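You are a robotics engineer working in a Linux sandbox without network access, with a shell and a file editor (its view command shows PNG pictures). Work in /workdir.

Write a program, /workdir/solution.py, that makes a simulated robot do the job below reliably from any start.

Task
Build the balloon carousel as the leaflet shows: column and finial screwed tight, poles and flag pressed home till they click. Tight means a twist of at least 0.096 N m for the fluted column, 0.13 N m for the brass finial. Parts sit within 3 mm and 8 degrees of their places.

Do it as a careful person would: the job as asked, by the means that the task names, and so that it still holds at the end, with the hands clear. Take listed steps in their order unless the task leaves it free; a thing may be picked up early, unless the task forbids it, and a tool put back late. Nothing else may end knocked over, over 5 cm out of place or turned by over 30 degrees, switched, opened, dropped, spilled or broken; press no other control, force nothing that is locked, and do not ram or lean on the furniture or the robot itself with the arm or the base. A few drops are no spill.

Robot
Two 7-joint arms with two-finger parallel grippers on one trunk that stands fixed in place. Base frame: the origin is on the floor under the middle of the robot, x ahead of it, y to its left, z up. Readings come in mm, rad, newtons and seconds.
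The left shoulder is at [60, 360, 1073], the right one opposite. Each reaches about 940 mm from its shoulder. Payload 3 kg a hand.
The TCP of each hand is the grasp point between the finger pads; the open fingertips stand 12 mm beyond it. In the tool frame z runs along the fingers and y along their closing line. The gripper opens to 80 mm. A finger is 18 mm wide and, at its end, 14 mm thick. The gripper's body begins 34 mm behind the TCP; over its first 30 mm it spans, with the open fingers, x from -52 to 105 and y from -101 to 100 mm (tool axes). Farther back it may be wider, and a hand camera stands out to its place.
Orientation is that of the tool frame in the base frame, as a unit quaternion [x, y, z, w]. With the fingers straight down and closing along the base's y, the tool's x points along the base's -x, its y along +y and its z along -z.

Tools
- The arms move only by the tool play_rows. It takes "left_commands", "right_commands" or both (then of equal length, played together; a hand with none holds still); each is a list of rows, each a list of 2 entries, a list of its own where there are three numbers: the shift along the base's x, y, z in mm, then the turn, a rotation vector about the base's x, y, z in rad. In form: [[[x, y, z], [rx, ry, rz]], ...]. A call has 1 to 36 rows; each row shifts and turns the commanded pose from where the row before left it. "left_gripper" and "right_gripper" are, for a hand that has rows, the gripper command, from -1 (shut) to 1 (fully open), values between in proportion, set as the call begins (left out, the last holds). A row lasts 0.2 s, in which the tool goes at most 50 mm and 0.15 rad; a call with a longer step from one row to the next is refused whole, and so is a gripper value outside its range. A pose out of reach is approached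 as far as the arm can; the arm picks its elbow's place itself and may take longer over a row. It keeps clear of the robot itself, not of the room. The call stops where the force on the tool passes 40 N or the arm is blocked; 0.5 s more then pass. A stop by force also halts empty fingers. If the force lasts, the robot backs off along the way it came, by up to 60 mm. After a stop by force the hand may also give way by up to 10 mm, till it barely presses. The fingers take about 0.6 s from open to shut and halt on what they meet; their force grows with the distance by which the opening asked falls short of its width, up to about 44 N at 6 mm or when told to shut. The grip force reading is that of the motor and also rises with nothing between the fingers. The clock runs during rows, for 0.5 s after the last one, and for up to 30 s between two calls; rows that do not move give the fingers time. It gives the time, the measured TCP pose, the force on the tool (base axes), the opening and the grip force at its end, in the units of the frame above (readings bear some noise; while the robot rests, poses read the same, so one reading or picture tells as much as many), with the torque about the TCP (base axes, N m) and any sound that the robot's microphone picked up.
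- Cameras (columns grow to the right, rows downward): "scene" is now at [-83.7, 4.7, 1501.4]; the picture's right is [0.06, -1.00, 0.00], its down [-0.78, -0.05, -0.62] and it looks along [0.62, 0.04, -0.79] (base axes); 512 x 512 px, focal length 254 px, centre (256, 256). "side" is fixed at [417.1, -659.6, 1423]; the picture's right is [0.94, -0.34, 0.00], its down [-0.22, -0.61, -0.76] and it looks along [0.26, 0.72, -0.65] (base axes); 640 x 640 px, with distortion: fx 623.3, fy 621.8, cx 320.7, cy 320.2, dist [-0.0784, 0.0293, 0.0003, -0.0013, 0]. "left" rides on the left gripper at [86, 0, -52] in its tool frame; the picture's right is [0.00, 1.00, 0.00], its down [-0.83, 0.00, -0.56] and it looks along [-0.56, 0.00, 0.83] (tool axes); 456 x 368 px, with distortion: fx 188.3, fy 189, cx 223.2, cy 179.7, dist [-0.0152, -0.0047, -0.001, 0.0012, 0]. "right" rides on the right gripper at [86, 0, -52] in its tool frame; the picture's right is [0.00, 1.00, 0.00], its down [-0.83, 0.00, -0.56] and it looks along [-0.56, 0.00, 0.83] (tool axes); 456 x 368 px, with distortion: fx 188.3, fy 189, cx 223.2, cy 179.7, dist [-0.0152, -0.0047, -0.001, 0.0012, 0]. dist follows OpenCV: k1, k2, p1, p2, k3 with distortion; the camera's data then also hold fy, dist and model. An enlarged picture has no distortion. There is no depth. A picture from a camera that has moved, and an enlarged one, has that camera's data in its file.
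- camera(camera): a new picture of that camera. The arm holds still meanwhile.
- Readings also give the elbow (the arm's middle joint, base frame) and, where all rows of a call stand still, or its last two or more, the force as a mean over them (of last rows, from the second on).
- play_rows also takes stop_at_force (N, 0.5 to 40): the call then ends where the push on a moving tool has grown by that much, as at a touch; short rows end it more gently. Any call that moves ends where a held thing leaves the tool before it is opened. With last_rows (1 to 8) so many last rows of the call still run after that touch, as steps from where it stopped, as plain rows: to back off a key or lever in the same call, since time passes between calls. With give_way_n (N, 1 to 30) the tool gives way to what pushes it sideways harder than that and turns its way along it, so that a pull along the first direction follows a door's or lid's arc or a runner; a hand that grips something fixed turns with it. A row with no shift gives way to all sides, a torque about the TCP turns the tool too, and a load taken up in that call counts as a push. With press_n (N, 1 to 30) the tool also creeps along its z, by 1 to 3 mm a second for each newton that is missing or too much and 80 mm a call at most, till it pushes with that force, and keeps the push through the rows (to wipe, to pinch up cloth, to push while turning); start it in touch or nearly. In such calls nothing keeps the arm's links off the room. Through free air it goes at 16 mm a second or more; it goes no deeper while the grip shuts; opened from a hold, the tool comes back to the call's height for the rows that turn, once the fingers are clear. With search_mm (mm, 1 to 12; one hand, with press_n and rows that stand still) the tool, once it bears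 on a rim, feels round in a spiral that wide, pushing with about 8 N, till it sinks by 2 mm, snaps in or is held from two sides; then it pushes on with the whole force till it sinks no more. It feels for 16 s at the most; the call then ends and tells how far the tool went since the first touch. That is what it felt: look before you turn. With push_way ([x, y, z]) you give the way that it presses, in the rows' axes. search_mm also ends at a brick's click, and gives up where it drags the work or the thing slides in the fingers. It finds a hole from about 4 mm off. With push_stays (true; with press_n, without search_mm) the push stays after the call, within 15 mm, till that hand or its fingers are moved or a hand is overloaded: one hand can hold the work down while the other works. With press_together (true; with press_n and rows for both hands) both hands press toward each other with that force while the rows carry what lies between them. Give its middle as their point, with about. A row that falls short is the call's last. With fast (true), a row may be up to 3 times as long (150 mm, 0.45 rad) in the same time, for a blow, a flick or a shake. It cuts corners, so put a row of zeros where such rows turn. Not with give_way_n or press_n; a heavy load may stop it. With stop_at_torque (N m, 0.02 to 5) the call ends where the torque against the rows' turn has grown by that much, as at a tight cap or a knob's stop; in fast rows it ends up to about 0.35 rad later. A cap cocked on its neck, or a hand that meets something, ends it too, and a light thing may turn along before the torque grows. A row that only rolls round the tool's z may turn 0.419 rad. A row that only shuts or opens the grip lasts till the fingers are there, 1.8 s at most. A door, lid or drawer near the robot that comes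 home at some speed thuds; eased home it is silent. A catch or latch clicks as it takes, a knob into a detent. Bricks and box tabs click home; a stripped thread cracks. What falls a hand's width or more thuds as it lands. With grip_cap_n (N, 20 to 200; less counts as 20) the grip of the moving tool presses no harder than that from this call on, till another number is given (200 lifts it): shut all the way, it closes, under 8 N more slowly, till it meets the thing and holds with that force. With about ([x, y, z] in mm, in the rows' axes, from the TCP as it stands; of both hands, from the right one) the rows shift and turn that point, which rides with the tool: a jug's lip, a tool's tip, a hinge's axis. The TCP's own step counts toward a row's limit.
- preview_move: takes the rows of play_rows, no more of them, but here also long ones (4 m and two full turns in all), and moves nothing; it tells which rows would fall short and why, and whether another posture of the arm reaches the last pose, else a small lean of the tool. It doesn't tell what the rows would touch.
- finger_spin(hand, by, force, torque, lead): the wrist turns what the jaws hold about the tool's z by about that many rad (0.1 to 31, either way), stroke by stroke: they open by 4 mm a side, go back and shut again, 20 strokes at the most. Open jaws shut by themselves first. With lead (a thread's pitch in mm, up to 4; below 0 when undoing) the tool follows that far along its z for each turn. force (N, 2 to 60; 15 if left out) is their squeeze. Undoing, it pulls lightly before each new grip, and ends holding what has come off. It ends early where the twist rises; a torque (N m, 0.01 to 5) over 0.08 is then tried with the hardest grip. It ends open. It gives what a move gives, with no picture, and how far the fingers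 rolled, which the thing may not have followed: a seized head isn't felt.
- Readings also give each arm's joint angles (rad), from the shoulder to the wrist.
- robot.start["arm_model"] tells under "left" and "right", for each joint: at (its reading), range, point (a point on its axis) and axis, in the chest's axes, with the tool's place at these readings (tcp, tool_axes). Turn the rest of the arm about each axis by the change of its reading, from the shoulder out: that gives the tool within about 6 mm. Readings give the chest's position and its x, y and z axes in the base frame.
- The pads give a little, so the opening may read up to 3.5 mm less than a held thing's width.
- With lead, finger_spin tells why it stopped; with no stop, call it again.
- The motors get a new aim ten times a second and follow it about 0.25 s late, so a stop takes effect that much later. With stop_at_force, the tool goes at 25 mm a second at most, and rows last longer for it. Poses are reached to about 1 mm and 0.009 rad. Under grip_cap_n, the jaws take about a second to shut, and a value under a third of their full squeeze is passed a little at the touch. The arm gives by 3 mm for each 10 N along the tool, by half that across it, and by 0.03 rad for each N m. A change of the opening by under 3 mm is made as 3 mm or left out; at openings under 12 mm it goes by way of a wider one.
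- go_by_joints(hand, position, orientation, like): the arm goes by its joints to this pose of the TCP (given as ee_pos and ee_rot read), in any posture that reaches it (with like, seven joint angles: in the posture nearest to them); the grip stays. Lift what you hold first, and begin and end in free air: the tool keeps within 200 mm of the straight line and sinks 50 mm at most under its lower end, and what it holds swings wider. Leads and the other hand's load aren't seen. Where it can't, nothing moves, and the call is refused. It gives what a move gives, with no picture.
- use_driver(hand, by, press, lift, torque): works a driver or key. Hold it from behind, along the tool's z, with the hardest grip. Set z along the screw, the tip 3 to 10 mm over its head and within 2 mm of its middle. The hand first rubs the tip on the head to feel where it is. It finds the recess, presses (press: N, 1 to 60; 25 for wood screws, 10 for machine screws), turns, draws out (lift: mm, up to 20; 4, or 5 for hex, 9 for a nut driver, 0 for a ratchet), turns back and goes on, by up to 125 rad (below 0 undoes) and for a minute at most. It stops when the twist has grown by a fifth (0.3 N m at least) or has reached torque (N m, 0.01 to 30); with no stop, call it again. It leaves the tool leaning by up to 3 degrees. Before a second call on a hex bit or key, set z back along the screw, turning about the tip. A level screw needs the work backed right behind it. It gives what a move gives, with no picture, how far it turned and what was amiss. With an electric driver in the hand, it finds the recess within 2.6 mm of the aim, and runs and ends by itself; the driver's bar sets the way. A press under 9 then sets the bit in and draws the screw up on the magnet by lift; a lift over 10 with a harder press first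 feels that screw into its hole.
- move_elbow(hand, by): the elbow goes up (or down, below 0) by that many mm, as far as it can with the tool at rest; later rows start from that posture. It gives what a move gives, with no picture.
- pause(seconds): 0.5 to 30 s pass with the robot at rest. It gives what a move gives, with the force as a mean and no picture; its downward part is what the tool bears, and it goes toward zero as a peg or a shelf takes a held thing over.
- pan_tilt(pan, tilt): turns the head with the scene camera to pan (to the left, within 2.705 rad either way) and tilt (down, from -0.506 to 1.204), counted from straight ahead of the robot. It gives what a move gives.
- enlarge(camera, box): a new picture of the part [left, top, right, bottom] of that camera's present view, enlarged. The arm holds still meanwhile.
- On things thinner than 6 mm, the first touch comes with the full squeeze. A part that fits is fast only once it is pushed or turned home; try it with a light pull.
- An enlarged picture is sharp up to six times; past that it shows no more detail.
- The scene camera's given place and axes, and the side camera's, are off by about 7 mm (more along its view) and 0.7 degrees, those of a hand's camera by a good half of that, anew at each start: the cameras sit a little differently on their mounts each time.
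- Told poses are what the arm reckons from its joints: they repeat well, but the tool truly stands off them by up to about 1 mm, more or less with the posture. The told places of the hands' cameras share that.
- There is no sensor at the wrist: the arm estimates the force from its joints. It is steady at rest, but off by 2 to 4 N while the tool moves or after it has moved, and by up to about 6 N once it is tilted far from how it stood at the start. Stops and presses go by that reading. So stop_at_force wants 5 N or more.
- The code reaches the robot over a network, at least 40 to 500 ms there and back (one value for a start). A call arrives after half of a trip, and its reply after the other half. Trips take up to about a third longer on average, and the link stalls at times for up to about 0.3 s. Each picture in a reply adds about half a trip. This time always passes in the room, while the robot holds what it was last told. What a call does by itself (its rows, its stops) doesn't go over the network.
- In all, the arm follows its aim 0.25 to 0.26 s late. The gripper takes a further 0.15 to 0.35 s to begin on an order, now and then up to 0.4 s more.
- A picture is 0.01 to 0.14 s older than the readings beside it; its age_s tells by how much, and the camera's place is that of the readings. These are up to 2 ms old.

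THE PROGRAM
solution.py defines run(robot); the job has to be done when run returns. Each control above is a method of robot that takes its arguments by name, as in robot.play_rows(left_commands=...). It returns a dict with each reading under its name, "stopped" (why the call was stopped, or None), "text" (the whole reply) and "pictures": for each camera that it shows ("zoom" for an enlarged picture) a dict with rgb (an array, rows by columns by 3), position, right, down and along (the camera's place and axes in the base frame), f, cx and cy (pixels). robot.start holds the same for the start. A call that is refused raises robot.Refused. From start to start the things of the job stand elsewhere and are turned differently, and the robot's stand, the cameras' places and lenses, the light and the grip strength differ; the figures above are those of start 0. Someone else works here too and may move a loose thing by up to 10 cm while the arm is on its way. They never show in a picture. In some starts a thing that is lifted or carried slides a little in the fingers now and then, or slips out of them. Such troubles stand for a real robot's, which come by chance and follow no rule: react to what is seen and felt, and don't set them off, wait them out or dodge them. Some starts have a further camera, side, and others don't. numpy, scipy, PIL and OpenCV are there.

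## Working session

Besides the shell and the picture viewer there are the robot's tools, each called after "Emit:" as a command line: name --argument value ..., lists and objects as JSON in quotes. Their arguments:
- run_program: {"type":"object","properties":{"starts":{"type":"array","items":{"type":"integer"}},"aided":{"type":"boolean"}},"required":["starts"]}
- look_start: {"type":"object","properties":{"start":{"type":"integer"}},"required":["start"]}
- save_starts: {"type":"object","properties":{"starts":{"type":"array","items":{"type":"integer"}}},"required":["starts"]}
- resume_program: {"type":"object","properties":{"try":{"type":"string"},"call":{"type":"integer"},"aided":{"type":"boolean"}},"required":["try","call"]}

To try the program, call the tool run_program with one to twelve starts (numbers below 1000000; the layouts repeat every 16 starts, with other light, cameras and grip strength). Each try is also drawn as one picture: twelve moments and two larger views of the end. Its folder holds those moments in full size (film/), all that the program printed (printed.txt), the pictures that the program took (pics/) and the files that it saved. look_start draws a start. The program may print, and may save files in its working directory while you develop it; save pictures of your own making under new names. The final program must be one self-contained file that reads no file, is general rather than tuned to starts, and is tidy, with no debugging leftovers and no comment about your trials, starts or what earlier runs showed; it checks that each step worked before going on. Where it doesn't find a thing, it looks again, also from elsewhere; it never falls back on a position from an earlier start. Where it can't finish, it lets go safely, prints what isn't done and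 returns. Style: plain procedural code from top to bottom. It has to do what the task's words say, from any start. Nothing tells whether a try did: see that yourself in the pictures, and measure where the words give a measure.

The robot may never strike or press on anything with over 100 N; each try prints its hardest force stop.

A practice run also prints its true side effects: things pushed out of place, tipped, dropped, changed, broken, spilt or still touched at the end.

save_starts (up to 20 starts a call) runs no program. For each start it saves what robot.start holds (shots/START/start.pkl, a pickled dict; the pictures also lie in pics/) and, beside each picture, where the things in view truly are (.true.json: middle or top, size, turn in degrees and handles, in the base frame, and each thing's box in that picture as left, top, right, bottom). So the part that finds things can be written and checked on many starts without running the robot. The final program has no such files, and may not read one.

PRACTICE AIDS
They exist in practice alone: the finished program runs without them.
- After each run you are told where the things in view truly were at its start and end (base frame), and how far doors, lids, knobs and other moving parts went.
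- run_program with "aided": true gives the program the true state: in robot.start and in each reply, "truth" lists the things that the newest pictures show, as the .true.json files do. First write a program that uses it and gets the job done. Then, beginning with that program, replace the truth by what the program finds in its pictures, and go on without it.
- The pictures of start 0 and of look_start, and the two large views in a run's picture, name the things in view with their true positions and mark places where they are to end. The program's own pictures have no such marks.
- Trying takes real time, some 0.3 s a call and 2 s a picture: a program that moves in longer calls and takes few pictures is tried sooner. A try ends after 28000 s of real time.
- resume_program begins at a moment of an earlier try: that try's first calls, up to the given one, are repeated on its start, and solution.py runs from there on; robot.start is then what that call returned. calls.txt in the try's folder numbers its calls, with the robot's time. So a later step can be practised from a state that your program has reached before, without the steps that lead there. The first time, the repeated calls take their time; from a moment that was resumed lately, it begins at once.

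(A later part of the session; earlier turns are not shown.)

```bash
cd /workdir; sed -n 330,900p solution.py
```

```text
        xx, xy, yy = (right * right).sum(2), (right * down).sum(2), (down * down).sum(2)
        maps = []
        for angle in np.arange(12) * np.pi / 12:
            c, s = float(np.cos(angle)), float(np.sin(angle))
            across = np.abs(c * c * xx + 2 * c * s * xy + s * s * yy)
            strength = np.maximum(np.sqrt(across) - 1.5 * np.sqrt(np.abs(xx + yy - across)), 0)
            maps.append((255 * strength / (strength + 1)).astype(np.uint8))
        view["edges"] = np.stack(maps, 2)
    return view["edges"]


# ---------------------------------------------------------------- what a part looks like

def outline(kind, eye, spacing):
    """Points and directions of the lines that a part shows to an eye, all in the part's frame."""
    shape = SHAPES[kind]
    radius, height, drawn = np.array(shape["profile"], float).T
    step_r, step_z = np.diff(radius), np.diff(height)
    distance, bearing = np.hypot(eye[0], eye[1]), np.arctan2(eye[1], eye[0])
    points, ways = [], []

    def add_line(start, end):
        count = int(round(np.linalg.norm(end - start) / spacing))
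        share = (np.arange(count)[:, None] + 0.5) / max(count, 1)
        points.append(start + share * (end - start))
        ways.append(np.tile(unit(end - start), (count, 1)))

    def add_circle(x, y, z, r, keep):
        rim = ring(r, z, max(12, int(2 * np.pi * r / min(spacing, 0.6 * r))))
        rim = rim[keep(rim[:, :2] @ eye[:2] / r)]
        points.append(rim + [x, y, 0])
        ways.append(np.cross(UP, rim) / r)

    def faces_eye(i, toward):
        return step_z[i] * (toward - radius[i]) - step_r[i] * (eye[2] - height[i]) > 0

    for i in range(1, len(radius) - 1):
        convex = step_r[i - 1] * step_z[i] - step_z[i - 1] * step_r[i] > 0

        def shows(toward):
            below, above = faces_eye(i - 1, toward), faces_eye(i, toward)
            return ((below != above) & convex) | (below & above & bool(drawn[i]))

        add_circle(0, 0, height[i], radius[i], shows)
        if step_z[i] > 0:
            cosine = (radius[i] + step_r[i] / step_z[i] * (eye[2] - height[i])) / max(distance, 1e-6)
            for side in (-1, 1) if abs(cosine) < 1 else ():
                angle = bearing + side * np.arccos(cosine)
                out = np.array([np.cos(angle), np.sin(angle), 0])
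                add_line(radius[i] * out + height[i] * UP, radius[i + 1] * out + height[i + 1] * UP)
    for x, y, z, r, way in shape["circles"]:
        if way * (eye[2] - z) > 0.25 * np.linalg.norm(eye):
            add_circle(x, y, z, r, lambda toward: np.ones(len(toward), bool))
    if kind == "flag":
        add_line(PENNANT[0], PENNANT[1])
        add_line(PENNANT[1], PENNANT[2])
    points, ways = np.concatenate(points), np.concatenate(ways)
    free = ~behind_solid(kind, eye, points, -0.3)
    return points[free], ways[free]


def behind_solid(kind, eye, points, margin):
    """Which points a part hides from an eye, all in the part's frame."""
    rays = eye - points
    flat = np.maximum((rays[:, :2] ** 2).sum(1), 1e-6)
    nearest = -(points[:, :2] * rays[:, :2]).sum(1) / flat
    half = (radius_of(kind) + 1) / np.sqrt(flat)
    ends = np.sort((np.array([0, length_of(kind)]) - points[:, 2:]) / (rays[:, 2:] + 1e-9), 1)
    first = np.clip(np.maximum(nearest - half, ends[:, 0]), 0.6 / np.linalg.norm(rays, axis=1), 1)
    last = np.clip(np.minimum(nearest + half, ends[:, 1]), first, 1)
    shares = np.concatenate([np.linspace(first, last, 20, axis=1), np.clip(nearest, first, last)[:, None]], 1)
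    path = points[:, None] + shares[..., None] * rays[:, None]
    return (np.hypot(path[..., 0], path[..., 1]) < radius_at(kind, path[..., 2]) + margin).any(1)


def hand_boxes(opening):
    """The hand as boxes in the tool frame, each as its lowest and its highest corner."""
    gap = opening / 2
    boxes = [((-9, gap, -10), (9, gap + 14, 12)), ((-10.5, gap + 3, -34), (10.5, gap + 27, -10))]
    boxes += [((a[0], -b[1], a[2]), (b[0], -a[1], b[2])) for a, b in boxes]
    boxes += [((-20, -102, -60), (20, 102, -34)), ((-31, -102, -100), (31, 102, -52)),
              ((-53, -30, -84), (-20, 30, -45)), ((20, -9, -92), (90, 9, -58)), ((76, -14, -82), (114, 14, -44))]
    return np.array(boxes, float)


def behind_fingers(tool, opening, eye, points):
    """Which points the hand hides from its own camera."""
    start, rays = (eye - tool[0]) @ tool[1], (points - eye) @ tool[1]
    boxes = hand_boxes(opening)[:5] + [[-1, -0.8, -1], [1, 0.8, 1]]
    shares = (boxes - start) / (rays[..., None, None, :] + 1e-9)
    enter, leave = shares.min(-2).max(-1), shares.max(-2).min(-1)
    return ((enter < leave) & (enter < 1) & (leave > 0)).any(-1)


def visible(view, points, skip=()):
    """Which points neither the hand, a board nor another known part hides."""
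    eye = camera_pose(view)[0]
    free = ~behind_fingers(view["tool"], view["opening"], eye, points) & (points[:, 2] > ground(points) - 2)
    rays = unit(points - eye)
    for name, (place, axes) in things.items():
        kind = kind_of(name)
        middle = place + axes[:, 2] * length_of(kind) / 2 - eye
        bound = np.hypot(length_of(kind) / 2, radius_of(kind))
        near = free & (middle @ middle - (rays @ middle) ** 2 < bound ** 2)
        if name not in skip and near.any():
            margin = -0.3 if kind in ("base", "canopy") else 0.5
            free[near] = ~behind_solid(kind, (eye - place) @ axes, (points[near] - place) @ axes, margin)
    return free


def seen_edges(view, kind, pose, skip):
    """The edges that a part at a pose would show in a view: points, pixels, normals and pixels per mm."""
    eye = (camera_pose(view)[0] - pose[0]) @ pose[1]
    spacing = {"base": 2.5, "canopy": 2.5, "column": 1.6, "pole": 1.5, "balloon": 1.1}.get(kind, 0.7)
    points, ways = outline(kind, eye, min(spacing, 4 * np.linalg.norm(eye - key_of(kind)) / view["f"]))
    points, ways = place_points(pose, points), ways @ pose[1].T
    pixels, depth = project(view, points)
    along = unit(project(view, points + 0.1 * ways)[0] - pixels)
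    keep = in_frame(view, pixels)
    keep[keep] = visible(view, points[keep], skip)
    return points[keep], pixels[keep], along[keep][:, ::-1] * [1, -1], view["f"] / depth[keep]


def match_edges(view, kind, pose, skip, reach):
    """Each expected edge point with the nearest edge in the picture, looked for within a reach."""
    points, pixels, normals, scale = seen_edges(view, kind, pose, skip)
    if len(points) < 8:
        return None
    span = max(2.0, reach * float(scale.mean()))
    steps = np.arange(-int(span) - 2, int(span) + 3)
    spots = (pixels[:, None] + steps[:, None] * normals[:, None]).astype(np.float32)
    right, down = [cv2.remap(slope, spots, None, cv2.INTER_LINEAR) for slope in gradients(view)]
    strength = edge_strength(right, down, normals[:, None])
    before, at, after = strength[:, :-2], strength[:, 1:-1], strength[:, 2:]
    sure = at ** 2 / (at ** 2 + 1) * ((at >= before) & (at > after))
    best = (np.arange(len(points)), (sure * np.sqrt(at) ** 0.5 * np.exp(-(steps[1:-1] / span) ** 2)).argmax(1))
    bend = np.minimum(before[best] - 2 * at[best] + after[best], -1e-6)
    miss = steps[1:-1][best[1]] + np.clip((before[best] - after[best]) / (2 * bend), -0.5, 0.5)
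    return dict(view=view, points=points, normals=normals, scale=scale, sure=sure[best], miss=miss / scale,
                aim=(pixels * normals).sum(1) + miss, grain=np.hypot(0.5 / scale, 0.15))


def surety(finding):
    """A finding is a pose and how sure it is."""
    return finding[1]


def slide(views, kind, pose, skip, ways, reach):
    """Shift a pose along two directions to where its edges best meet the pictures'; also tell how well they do."""
    step = reach / 14
    shifts = grid(*[np.arange(-14, 15) * step] * 2) @ ways
    total, count = np.zeros(len(shifts)), 20
    for view in views:
        points, _, normals, scale = seen_edges(view, kind, pose, skip)
        if len(points) >= 8:
            size = 2 * int(0.5 * step * scale.mean()) + 1
            layer = np.rint(np.arctan2(normals[:, 1], normals[:, 0]) * 12 / np.pi).astype(int) % 12
            pixels = np.rint(project(view, points + shifts[:, None])[0]).astype(int)
            pixels = np.clip(pixels, 0, np.array(view["rgb"].shape[1::-1]) - 1)
            low, high = pixels.min((0, 1)), pixels.max((0, 1)) + 1
            maps = cv2.dilate(edge_maps(view)[low[1]:high[1], low[0]:high[0]], np.ones((size, size), np.uint8))
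            total += maps[pixels[..., 1] - low[1], pixels[..., 0] - low[0], layer].sum(1) / 255
            count += len(points)
    total = total / count - 0.02 * np.linalg.norm(shifts, axis=1) / reach
    return (pose[0] + shifts[total.argmax()], pose[1]), total.max()


def spin(views, kind, pose):
    """Turn a part about its own axis to where the pictures show its telltale colour, if they show it at all."""
    colour, points, face = TELLTALES[kind]
    angles = np.linspace(-1, 1, 181) * (np.pi / 4 if kind == "canopy" else np.pi)
    poses, score = (pose[0], pose[1] @ about(2, angles)), -0.03 * np.abs(angles)
    for view in views:
        share = lookup(colour_mask(view, colour), project(view, place_points(poses, points))[0]).mean(-1)
        if share.max() > 0.4:
            score += (share - 0.3) * (0.15 + np.abs(poses[1][..., face] @ unit(camera_pose(view)[0] - pose[0])))
    return pose[0], poses[1][score.argmax()]


def fit(views, kind, pose, skip, spread, frame=LEVEL, pivot=None, reaches=(2.5, 1.5, 1.0, 0.6, 0.4), riders=()):
    """Fit a part's edges, and those of any parts that ride on it, to the pictures' edges.

    The spread tells how far the part may shift along and turn about the axes of a frame, at a pivot on its own axis.
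    Returns the pose and the share of its edges that the pictures bear out.
    """
    if kind in TELLTALES:
        pose = spin(views, kind, pose)
    middle = UP * (key_of(kind) if pivot is None else pivot)
    place, axes = pose[0] + pose[1] @ middle, pose[1]
    stiffness = np.diag(1 / np.asarray(spread, float) ** 2)
    moved, support = np.zeros(6), 0.0
    for reach in reaches:
        now = (place - axes @ middle, axes)
        bodies = [(kind, now, skip)] + [(kind_of(name), compose(now, seat), [name]) for name, seat in riders]
        found = [match_edges(view, *body, reach) for view in views for body in bodies]
        found = [match for match in found if match]
        if not found:
            return pose, 0.0
        slopes = []
        for match in found:
            eye, camera = camera_pose(match["view"])
            seen = (match["points"] - eye) @ camera
            normal = match["normals"]
            pull = np.column_stack([normal, -(normal * seen[:, :2]).sum(1) / seen[:, 2]]) @ camera.T
            slopes.append(np.concatenate([pull @ frame, np.cross(match["points"] - place, pull) @ frame], 1))
        slopes = np.concatenate(slopes)
        miss, sure, grain = [np.concatenate([match[key] for match in found]) for key in ("miss", "sure", "grain")]
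        change = np.zeros(6)
        for width in (0.8 * reach, 0.5 * reach, 0.3 * reach, 0.3 * reach):
            left = miss - slopes @ change
            weight = sure / (1 + left ** 2 / (width ** 2 + grain ** 2)) ** 2 / grain ** 2 * 25 * len(found) / len(miss)
            change = np.linalg.solve((slopes.T * weight) @ slopes + stiffness,
                                     (slopes.T * weight) @ miss - stiffness @ moved)
        support = float(np.mean(sure * np.exp(-((miss - slopes @ change) / (2.5 * grain)) ** 2)))
        moved += change
        place, axes = place + frame @ change[:3], turn(frame @ change[3:]) @ axes
    return (place - axes @ middle, axes), support


# ---------------------------------------------------------------- the room

SMALL_BOARD, LARGE_BOARD, HOLE_FLOOR, PEG_TOP = 14.0, 18.0, 7.0, 36.0  # heights over the table
CELL = 4.0
MAP_X, MAP_Y = np.arange(400, 1080, CELL), np.arange(-640, 720, CELL)


def on_map(layer, points):
    return lookup(layer, (points[..., 1::-1] - [MAP_Y[0], MAP_X[0]]) / CELL)


def ground(points):
    """The height of the table, or of a board on it, under points."""
    return state["table"] + on_map(state["boards"], points)


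def share_seen(views, colour, points, blur=0.0):
    """Of the views that show each point, the share in which it has a colour; and how many do show it."""
    hits, seen = np.zeros(points.shape[:-1]), np.zeros(points.shape[:-1])
    for view in views:
        pixels, depth = project(view, points)
        inside = in_frame(view, pixels)
        inside[inside] = depth[inside] < lookup(view["sight"], pixels[inside])
        if inside.any():
            size = max(0.3, blur * view["f"] / float(np.median(depth[inside])))
            mask = cv2.GaussianBlur(colour_mask(view, colour).astype(np.float32), (0, 0), size)
            hits += lookup(mask, pixels) * inside
            seen += inside
    return hits / (seen + 0.3), seen


def mark_sight(views, sought=None, skip=()):
    """Note how far each pixel sees before the fingers or a known part cut it off; one like the sought blinds it."""
    for view in views:
        bodies = [(place_points(view["tool"], grid(*zip(low, high))), False)
                  for low, high in hand_boxes(view["opening"])[:4] + [[-2], [2]]]
        for name in sorted(things.keys() - {sought, *skip}):
            rims = [ring(radius, height, 10) for radius, height, _ in SHAPES[kind_of(name)]["profile"]]
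            bodies.append((place_points(things[name], np.concatenate(rims)),
                           sought and marks_of(name)[0][0] == marks_of(sought)[0][0]))
        shadows = [(*project(view, points), alike) for points, alike in bodies]
        shadows = [(0 if alike else int(depth.max()), pixels) for pixels, depth, alike in shadows if depth.min() > 20]
        view["sight"] = np.full(view["rgb"].shape[:2], 9999, np.int16)
        for depth, pixels in sorted(shadows, key=lambda shadow: -shadow[0]):
            cv2.fillConvexPoly(view["sight"], cv2.convexHull(np.rint(pixels).astype(np.int32)), depth)


def table_cells(views):
    """The cells of the map, how bare the table is at each and how many views show it."""
    mark_sight(views)
    cells = grid(MAP_X, MAP_Y, [state["table"]]).reshape(len(MAP_X), len(MAP_Y), 3)
    return cells, *share_seen(views, "table", cells)


def map_room(views):
    """Find the table's front edge, the wall at its left end and the leaflets that stand at its back."""
    cells, bare, _ = table_cells(views)
    labels = ndimage.label(ndimage.uniform_filter(bare, 5) > 0.35)[0]
    top = labels == 1 + np.bincount(labels.ravel())[1:].argmax()
    front = MAP_X[int(np.median(top.argmax(0)[top.any(0)]))]
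    end = max(MAP_Y[-1 - int(np.median(top[:, ::-1].argmax(1)[top.any(1)]))], arms["left"]["point"][0, 1] + 66)
    back, sheet = np.full(len(MAP_Y), MAP_X[-1]), [np.zeros((0, 3))]
    covered = (bare < 0.2) & (cells[..., 0] > front + 320) & (cells[..., 1] < end)
    labels, count = ndimage.label(ndimage.binary_opening(covered, np.ones((8, 8))))
< truncated lines 284-288 >
...egelslopes(MAP_X[blob.argmax(0)[deep]], MAP_Y[deep])
            line = level + slope * MAP_Y - CELL
            under = ndimage.binary_dilation(deep & (MAP_X[blob.argmax(0)] < line + 40), iterations=2)
            back[under] = line[under]
            feet = np.column_stack([line + 9, MAP_Y, np.full(len(line), state["table"])])[under][::3]
            sheet.append((feet[:, None] + np.outer(np.arange(0, 320, 13), [0.5, 0, 0.87])).reshape(-1, 3))
    sheet = np.concatenate(sheet)
    state.update(front=front, wall=end + 4, back=back, sheet=np.column_stack([sheet, np.full(len(sheet), 9.0)]))


def board_corners(views, cells, height):
    """The corners of a board that covers some cells: it shows wood both at its foot and at its top."""
    low, high = cells.min(0) - 10, cells.max(0) + 10
    rows, columns = np.arange(low[0], high[0]), np.arange(low[1], high[1])
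    fine = grid(rows, columns, [state["table"]]).reshape(len(rows), len(columns), 3)
    wood = np.minimum(*(share_seen(views, "wood", fine + level * UP)[0] for level in (1, height - 2)))
    solid = ndimage.binary_opening(wood > 0.5, np.ones((9, 9)))
    return cv2.boxPoints(cv2.minAreaRect((fine[solid] if solid.any() else cells)[:, :2].astype(np.float32)))


def map_table(views):
    """Find the boards, and what else lies on the table besides the known parts."""
    cells, bare, seen = table_cells(views)
    within = (cells[..., 0] > state["front"]) & (cells[..., 0] < state["back"]) & (cells[..., 1] < state["wall"] - 8)
    wood = (share_seen(views, "wood", cells + SMALL_BOARD * UP)[0] > 0.35) & within
    wood = ndimage.binary_opening(ndimage.binary_closing(wood, np.ones((5, 5))), np.ones((5, 5)))
    labels, count = ndimage.label(wood)
    boards, rims = np.zeros(wood.shape), [np.zeros((0, 4))]
    for patch in (cells[labels == label] for label in range(1, count + 1)):
        height = LARGE_BOARD if len(patch) * CELL ** 2 > 16000 else SMALL_BOARD
        corners, inside = board_corners(views, patch, height), np.ones(wood.shape, bool)
        for start, end in zip(corners, np.roll(corners, -1, 0)):
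            inward = unit(corners.mean(0) - (start + end) / 2)
            inside &= (cells[..., :2] - start) @ inward > 1
            edge = np.linspace(start, end, 3 + int(np.linalg.norm(end - start) / 3))[1:-1] + 1.5 * inward
            rims.append(np.column_stack([edge, np.tile([state["table"] + height - 2, 2.5], (len(edge), 1))]))
        boards[inside] = height
    low = within & (bare < 0.1) & (seen > 0) & ~ndimage.binary_dilation(boards > 0, iterations=7)
    for name, pose in things.items():
        low &= cKDTree(balls_at(kind_of(name), pose)[:, :2]).query(cells[..., :2])[0] > 35
    low = ndimage.binary_dilation(ndimage.binary_opening(low, np.ones((3, 3))), iterations=2)
    state.update(boards=boards, around_boards=ndimage.maximum_filter(boards, 7), rims=np.concatenate(rims),
                 heights=np.maximum(boards, 55.0 * low))


# ---------------------------------------------------------------- finding parts

def colour_score(views, name, pose, blur=1.0):
    """How well the pictures show a part's colours at a pose, or at many; 1 is enough."""
    marks = marks_of(name)
    score = 1.0
    for colour, points, enough in marks:
        share = share_seen(views, colour, place_points(pose, points), blur)[0]
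        score = score * (share.mean(-1) / enough) ** (1 / len(marks))
    return score


def inside_others(points, skip):
    """Which points lie within a known part or behind a leaflet."""
    x, y, z = np.moveaxis(points, -1, 0)
    inside = x > np.interp(y, MAP_Y, state["back"]) + 0.4 * (z - state["table"] - 20)
    for name, (place, axes) in things.items():
        if name not in skip:
            local = (points - place) @ axes
            margin = 0 if kind_of(name) in ("base", "canopy") else 3
            inside |= np.hypot(local[..., 0], local[..., 1]) < margin + radius_at(kind_of(name), local[..., 2])
    return inside


def drop_of(name, pose):
    """How far a part at a pose, or at many, is above the nearest thing that it could rest on."""
    kind = kind_of(name)
    above = lowest(kind, pose) - state["table"]
    core = place_points(pose, on_axis(0, length_of(kind), 3))
    middle = core[..., 1, :]
    levels = [on_map(state["boards"], core).min(-1), on_map(state["around_boards"], core[..., :2, :]).max(-1)]
    if kind == "pole":
        levels = [np.where(tilt(pose[1]) < 0.3, HOLE_FLOOR, level) for level in levels]
    for wide in things.keys() & {"base", "canopy"} - {name}:
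        over = np.linalg.norm((middle - things[wide][0])[..., :2], axis=-1) < radius_of(wide)
        levels.append(np.where(over, things[wide][0][2] + key_of(wide)[2] - state["table"], levels[0]))
    drops = above[..., None] - np.stack(levels, -1)
    return np.take_along_axis(drops, np.abs(drops).argmin(-1)[..., None], -1)[..., 0] * (state["table"] > 0)


def attitudes(kind, count, dice):
    """Ways in which a part may stand, lie or lean, drawn at random."""
    if kind == "base":
        lean = np.zeros(count)
    elif kind == "canopy":
        lean = dice.uniform(0, 0.6, count) * (dice.random(count) < 0.3)
    else:
        way = dice.random(count)
        lying = dice.normal(LYING[kind], 0.08, count)
        lean = np.where(way < 0.15, 0, np.where(way < 0.75, lying, dice.uniform(0, 2, count)))
    roll = dice.uniform(0, 2 * np.pi, count)
    if kind == "flag":
        roll = np.where(lean > 1.3, dice.choice([-1.57, 1.57], count) + dice.normal(0, 0.35, count), roll)
    return about(2, dice.uniform(0, 2 * np.pi, count)) @ about(1, lean) @ about(2, roll)


def guesses(views, name, spots):
    """Likely poses of a part by its colours, the best first; its key patch is sought among the given spots."""
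    kind = kind_of(name)
    key, size = key_of(kind), SHAPES[kind]["key"][1]
    colour, _, enough = marks_of(name)[0]
    spots = spots[share_seen(views, colour, spots, 0.5 * size)[0] > 0.5 * enough]
    spots = spots[~inside_others(spots, [name])]
    if not len(spots):
        return []
    dice = np.random.default_rng(len(spots))
    count = 40000 if kind in ("pole", "column", "flag") else 8000
    keys, axes = spots[dice.integers(len(spots), size=count)], attitudes(kind, count, dice)
    long = length_of(kind) > 100
    for jitter in (4, 3, 2, 1.5, 1, 0):
        pose = (keys - axes @ key, axes)
        core = place_points(pose, on_axis(0.1 * length_of(kind), 0.9 * length_of(kind), 5))
        score = (1 - inside_others(core, [name]).mean(-1)) / (1 + (drop_of(name, pose) / (7 + 2 * jitter)) ** 4)
        score *= np.where(tilt(axes) < 0.15, 1, 0.9)
        score[score > 0.3] *= colour_score(views, name, (pose[0][score > 0.3], axes[score > 0.3]), 0.8 + 0.4 * jitter)
        best = []
        while len(best) < 12 and score.max() > 0.3:
            best.append(score.argmax())
            same = np.linalg.norm(keys - keys[best[-1]], axis=1) < max(14, size)
            if long or kind == "flag":
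                same = np.linalg.norm(np.cross(keys - keys[best[-1]], axes[best[-1], :, 2]), axis=1) < 14
                same &= axes[:, :, 2] @ axes[best[-1], :, 2] > 0.9
            score[same] = -np.abs(score[same])
        if not jitter or not best:
            return [(pose[0][i], axes[i]) for i in best if -score[i] > 0.5]
        best = np.repeat(best, 250)
        shake = dice.normal(size=(len(best), 7)) * dice.random((len(best), 1)) * jitter
        shake[::250] = 0
        keys = keys[best] + shake[:, :3] + axes[best, :, 2] * shake[:, 6:] * (3 if long else 0)
        swing = {"base": [0, 0, 0.08], "canopy": [0.015, 0.015, 0.08], "flag": [0.08] * 3}.get(kind, [0.015] * 3)
        axes = turn(shake[:, 3:6] * swing) @ axes[best]


def views_of(views, place):
    return [view for view in views if in_frame(view, project(view, place)[0], 12)]


def settle_pose(views, name, guess):
    """The best fitting pose near a guess, with the share of its edges that the pictures bear out."""
    kind, skip = kind_of(name), [name]
    middle = guess[0] + guess[1] @ key_of(kind)
    views = views_of(views, middle)

    def slid(axes):
        pose = (middle - axes @ key_of(kind), axes)
        return slide(views, kind, raised(pose, -drop_of(name, pose)), skip, LEVEL[:2], 8)

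    found = []
    if tilt(guess[1]) < 0.25 or kind in ("balloon", "finial"):
        pose, depth = slid(about(2, heading(guess[1])))[0], 1.0
        if not state["table"]:
            pose, depth = slide(views, kind, pose, skip, LEVEL[::2], 10)[0], 4.0
        found.append(fit(views, kind, pose, skip, [4, 4, depth, 0.003, 0.003, 0.15]))
        if found[0][1] > 0.55 or kind == "base":
            return found[0]
    tries = about(2, np.array([0, -0.12, 0.12, -0.25, 0.25] if kind == "flag" else [0])) @ guess[1]
    if kind in ("balloon", "finial"):
        tries = [*about(2, np.arange(30) * np.pi / 15) @ about(1, LYING[kind]),
                 *about(2, np.arange(8) * np.pi / 4) @ about(1, 0.75)]
    for pose, _ in sorted(map(slid, tries), key=surety)[-3:]:
        pose, support = fit(views, kind, pose, skip, [4, 4, 2, 0.2, 0.2, 0.2], reaches=(3, 2.5, 2, 1.5, 1, 0.6, 0.4))
        found.append((pose, support * 0.8))
        pose = slide(views, kind, raised(pose, -drop_of(name, pose)), skip, LEVEL[:2], 5)[0]
        pose, support = fit(views, kind, pose, skip, [4, 4, 0.4, 0.03, 0.03, 0.1], pivot=0.35 * length_of(kind))
        found.append((pose, support * 0.92))
    return max(found, key=surety)


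def search(views, name, spots):
    """The pose at which the pictures best show a part, and how sure that is."""
    mark_sight(views, name)
    best = (None, 0.0)
    for guess in guesses(views, name, spots)[:8]:
        pose, support = settle_pose(views, name, guess)
        sure = support * min(1.0, float(colour_score(views, name, pose)))
        best = (pose, sure) if sure > best[1] else best
        if sure > 0.5:
            break
    return best


def spots_for(name):
    """Places where a part's key patch may be: over the table, and over the carousel."""
    spots = grid(np.arange(state["front"], 1000, 4), np.arange(-600, state["wall"], 4),
                 state["table"] + np.arange(4, 150 if name == "column" else 64, 6))
    return np.concatenate([spots, things["base"][0] + grid(*[np.arange(-68, 69, 4)] * 2, np.arange(64, 200, 6))])


def set_base(pose):
    """Note the base's pose; the parts on it go along."""
    things["base"] = pose
    things.update({name: compose(pose, seat) for name, seat in seats.items()})


def top_piece():
    """The widest part that shows from above, the base or the canopy on it, and its seat."""
    return ("canopy", seats["canopy"]) if "canopy" in seats else ("base", (np.zeros(3), LEVEL))


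def base_turn(views, most):
    """By what angle, up to some, the base has to be turned for the pictures to show the carousel's colours."""
    angles = np.arange(-most, most, 0.02)
    bases = (np.tile(things["base"][0], (len(angles), 1)), about(2, angles) @ things["base"][1])
    mark_sight(views, skip=seats.keys() & {*POLES, *BALLOONS})
    score = -0.1 * np.abs(angles)
    for name, seat in [("base", (np.zeros(3), LEVEL)), *seats.items()]:
        for colour, points, _ in marks_of(name):
            score += share_seen(views, colour, place_points(compose(bases, seat), points), 1.0)[0].mean(-1)
    return angles[score.argmax()]


def fit_carousel(views, place, most):
    """The base's pose near a place, turned from its last by up to some angle, and how well the pictures bear it out."""
    (name, seat), last = top_piece(), things["base"]
    riders = [(pole, seats[pole]) for pole in POLES if pole in seats and name == "base"]
    set_base((place, last[1]))
    swing, fits = base_turn(views, most), []
    for angle in [0, swing] if abs(swing) > 0.03 else [0]:
        set_base((place, about(2, angle) @ last[1]))
        pose, sure = fit(views, name, things[name], [name], [3, 3, 0.5, 0.002, 0.002, 0.1], riders=riders)
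        found, axes = compose(pose, invert(seat))
        fits.append(((found, about(2, heading(axes))), sure))
    set_base(last)
    return max(fits, key=surety)


def known_balls(skip):
    """All known parts but some, as balls."""
    balls = [balls_at(kind_of(name), pose) for name, pose in things.items() if name not in skip]
    return np.concatenate([np.zeros((0, 4)), *balls])


def hidden(eyes, points, skip):
    """For many places of a camera, whether a known part stands between it and a point."""
    balls, rays = known_balls(skip), unit(eyes - points)[:, None]
    offsets = balls[:, :3] - np.broadcast_to(points, eyes.shape)[:, None]
    along = (offsets * rays).sum(-1)
    return ((along > 12) & ((offsets ** 2).sum(-1) - along ** 2 < (balls[:, 3] + 3) ** 2)).any(1)


def calibrate(views, hand):
    """Find how a hand's camera sits on its mount from its views of the base; returns the base as that arm has it."""
    views = views_of([view for view in views if view["hand"] == hand], things["base"][0] + BASE_TOP * UP)
    base = things["base"]
    for reach in (16, 6, 3):
        matches = []
        for view in views:
            pose = max((slide([view], "base", raised(base, height), ["base"], LEVEL[:2], reach)
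                        for height in np.linspace(-reach, reach, 7)), key=surety)[0]
            pose, support = fit([view], "base", pose, ["base"], [5, 5, 5, 0.02, 0.02, 0.05], reaches=(3, 2, 1, 0.6))
            if support > 0.3:
                match = match_edges(view, "base", pose, ["base"], 0.6)
                weight = match["sure"] * np.exp(-(match["miss"] / (2.5 * match["grain"])) ** 2) / match["grain"]
                matches.append(dict(match, points=(match["points"] - pose[0]) @ pose[1],
                                    weight=weight * np.sqrt(8 / max(len(weight), 200)) / match["scale"]))

        def misses(values):
            parts = [values[4:] / [2.5, 2.5, 6, 0.007, 0.007, 0.007], (values[:4] - start[:4]) / [20, 20, 20, 0.2]]
            for match in matches:
                points = place_points((values[:3], about(2, values[3])), match["points"])
                pixels = project(match["view"], points, values[4:])[0]
                parts.append(((pixels * match["normals"]).sum(1) - match["aim"]) * match["weight"])
            return np.concatenate(parts)

        start = np.r_[base[0], heading(base[1]), state["offset"][hand]]
        best = least_squares(misses, start, x_scale=[1, 1, 1, 0.01, 1, 1, 1, 0.004, 0.004, 0.004]).x
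        base, state["offset"][hand] = (best[:3], about(2, best[3])), best[4:]
    if len(matches) < len(views) - 1:
        raise Setback("the base did not stay where it was")
    return base


# ---------------------------------------------------------------- the arms

ELBOW_IN = np.array([-0.2, 0.2, 1, 0, 0, 0, 0])  # a change of the joints that swings an arm away from the wall


def other(hand):
    return HANDS[1 - HANDS.index(hand)]
```

```bash
cd /workdir; for d in runs/0[3-5]*_start*; do f=$d/trace.txt; [ -f $f ] || continue; n=$(grep -c '^>>>>>>.*left the tool' $f); if [ $n -gt 0 ]; then echo -n "$d: "; grep -B3 '^>>>>>>.*left the tool' $f | grep -o 'fit_part [a-z]*\( [a-z0-9]*\)\?\|bring_base_near\|clear_the_way' | tr '\n' ';'; echo; fi; done
```

```text
runs/030_start75: 
runs/031_start75: 
runs/032_start81: fit_part balloon red;
runs/032_start85: fit_part balloon green;
runs/032_start86: fit_part balloon yellow;
runs/044_start86: fit_part canopy ;
runs/046_start102: fit_part balloon yellow;
runs/046_start89: fit_part column ;
runs/046_start92: fit_part canopy ;
runs/046_start93: fit_part finial ;
runs/047_start89: fit_part column ;
runs/050_start108: fit_part canopy ;fit_part canopy ;fit_part canopy ;
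runs/050_start111: fit_part canopy ;
runs/050_start113: fit_part pole 3;
```

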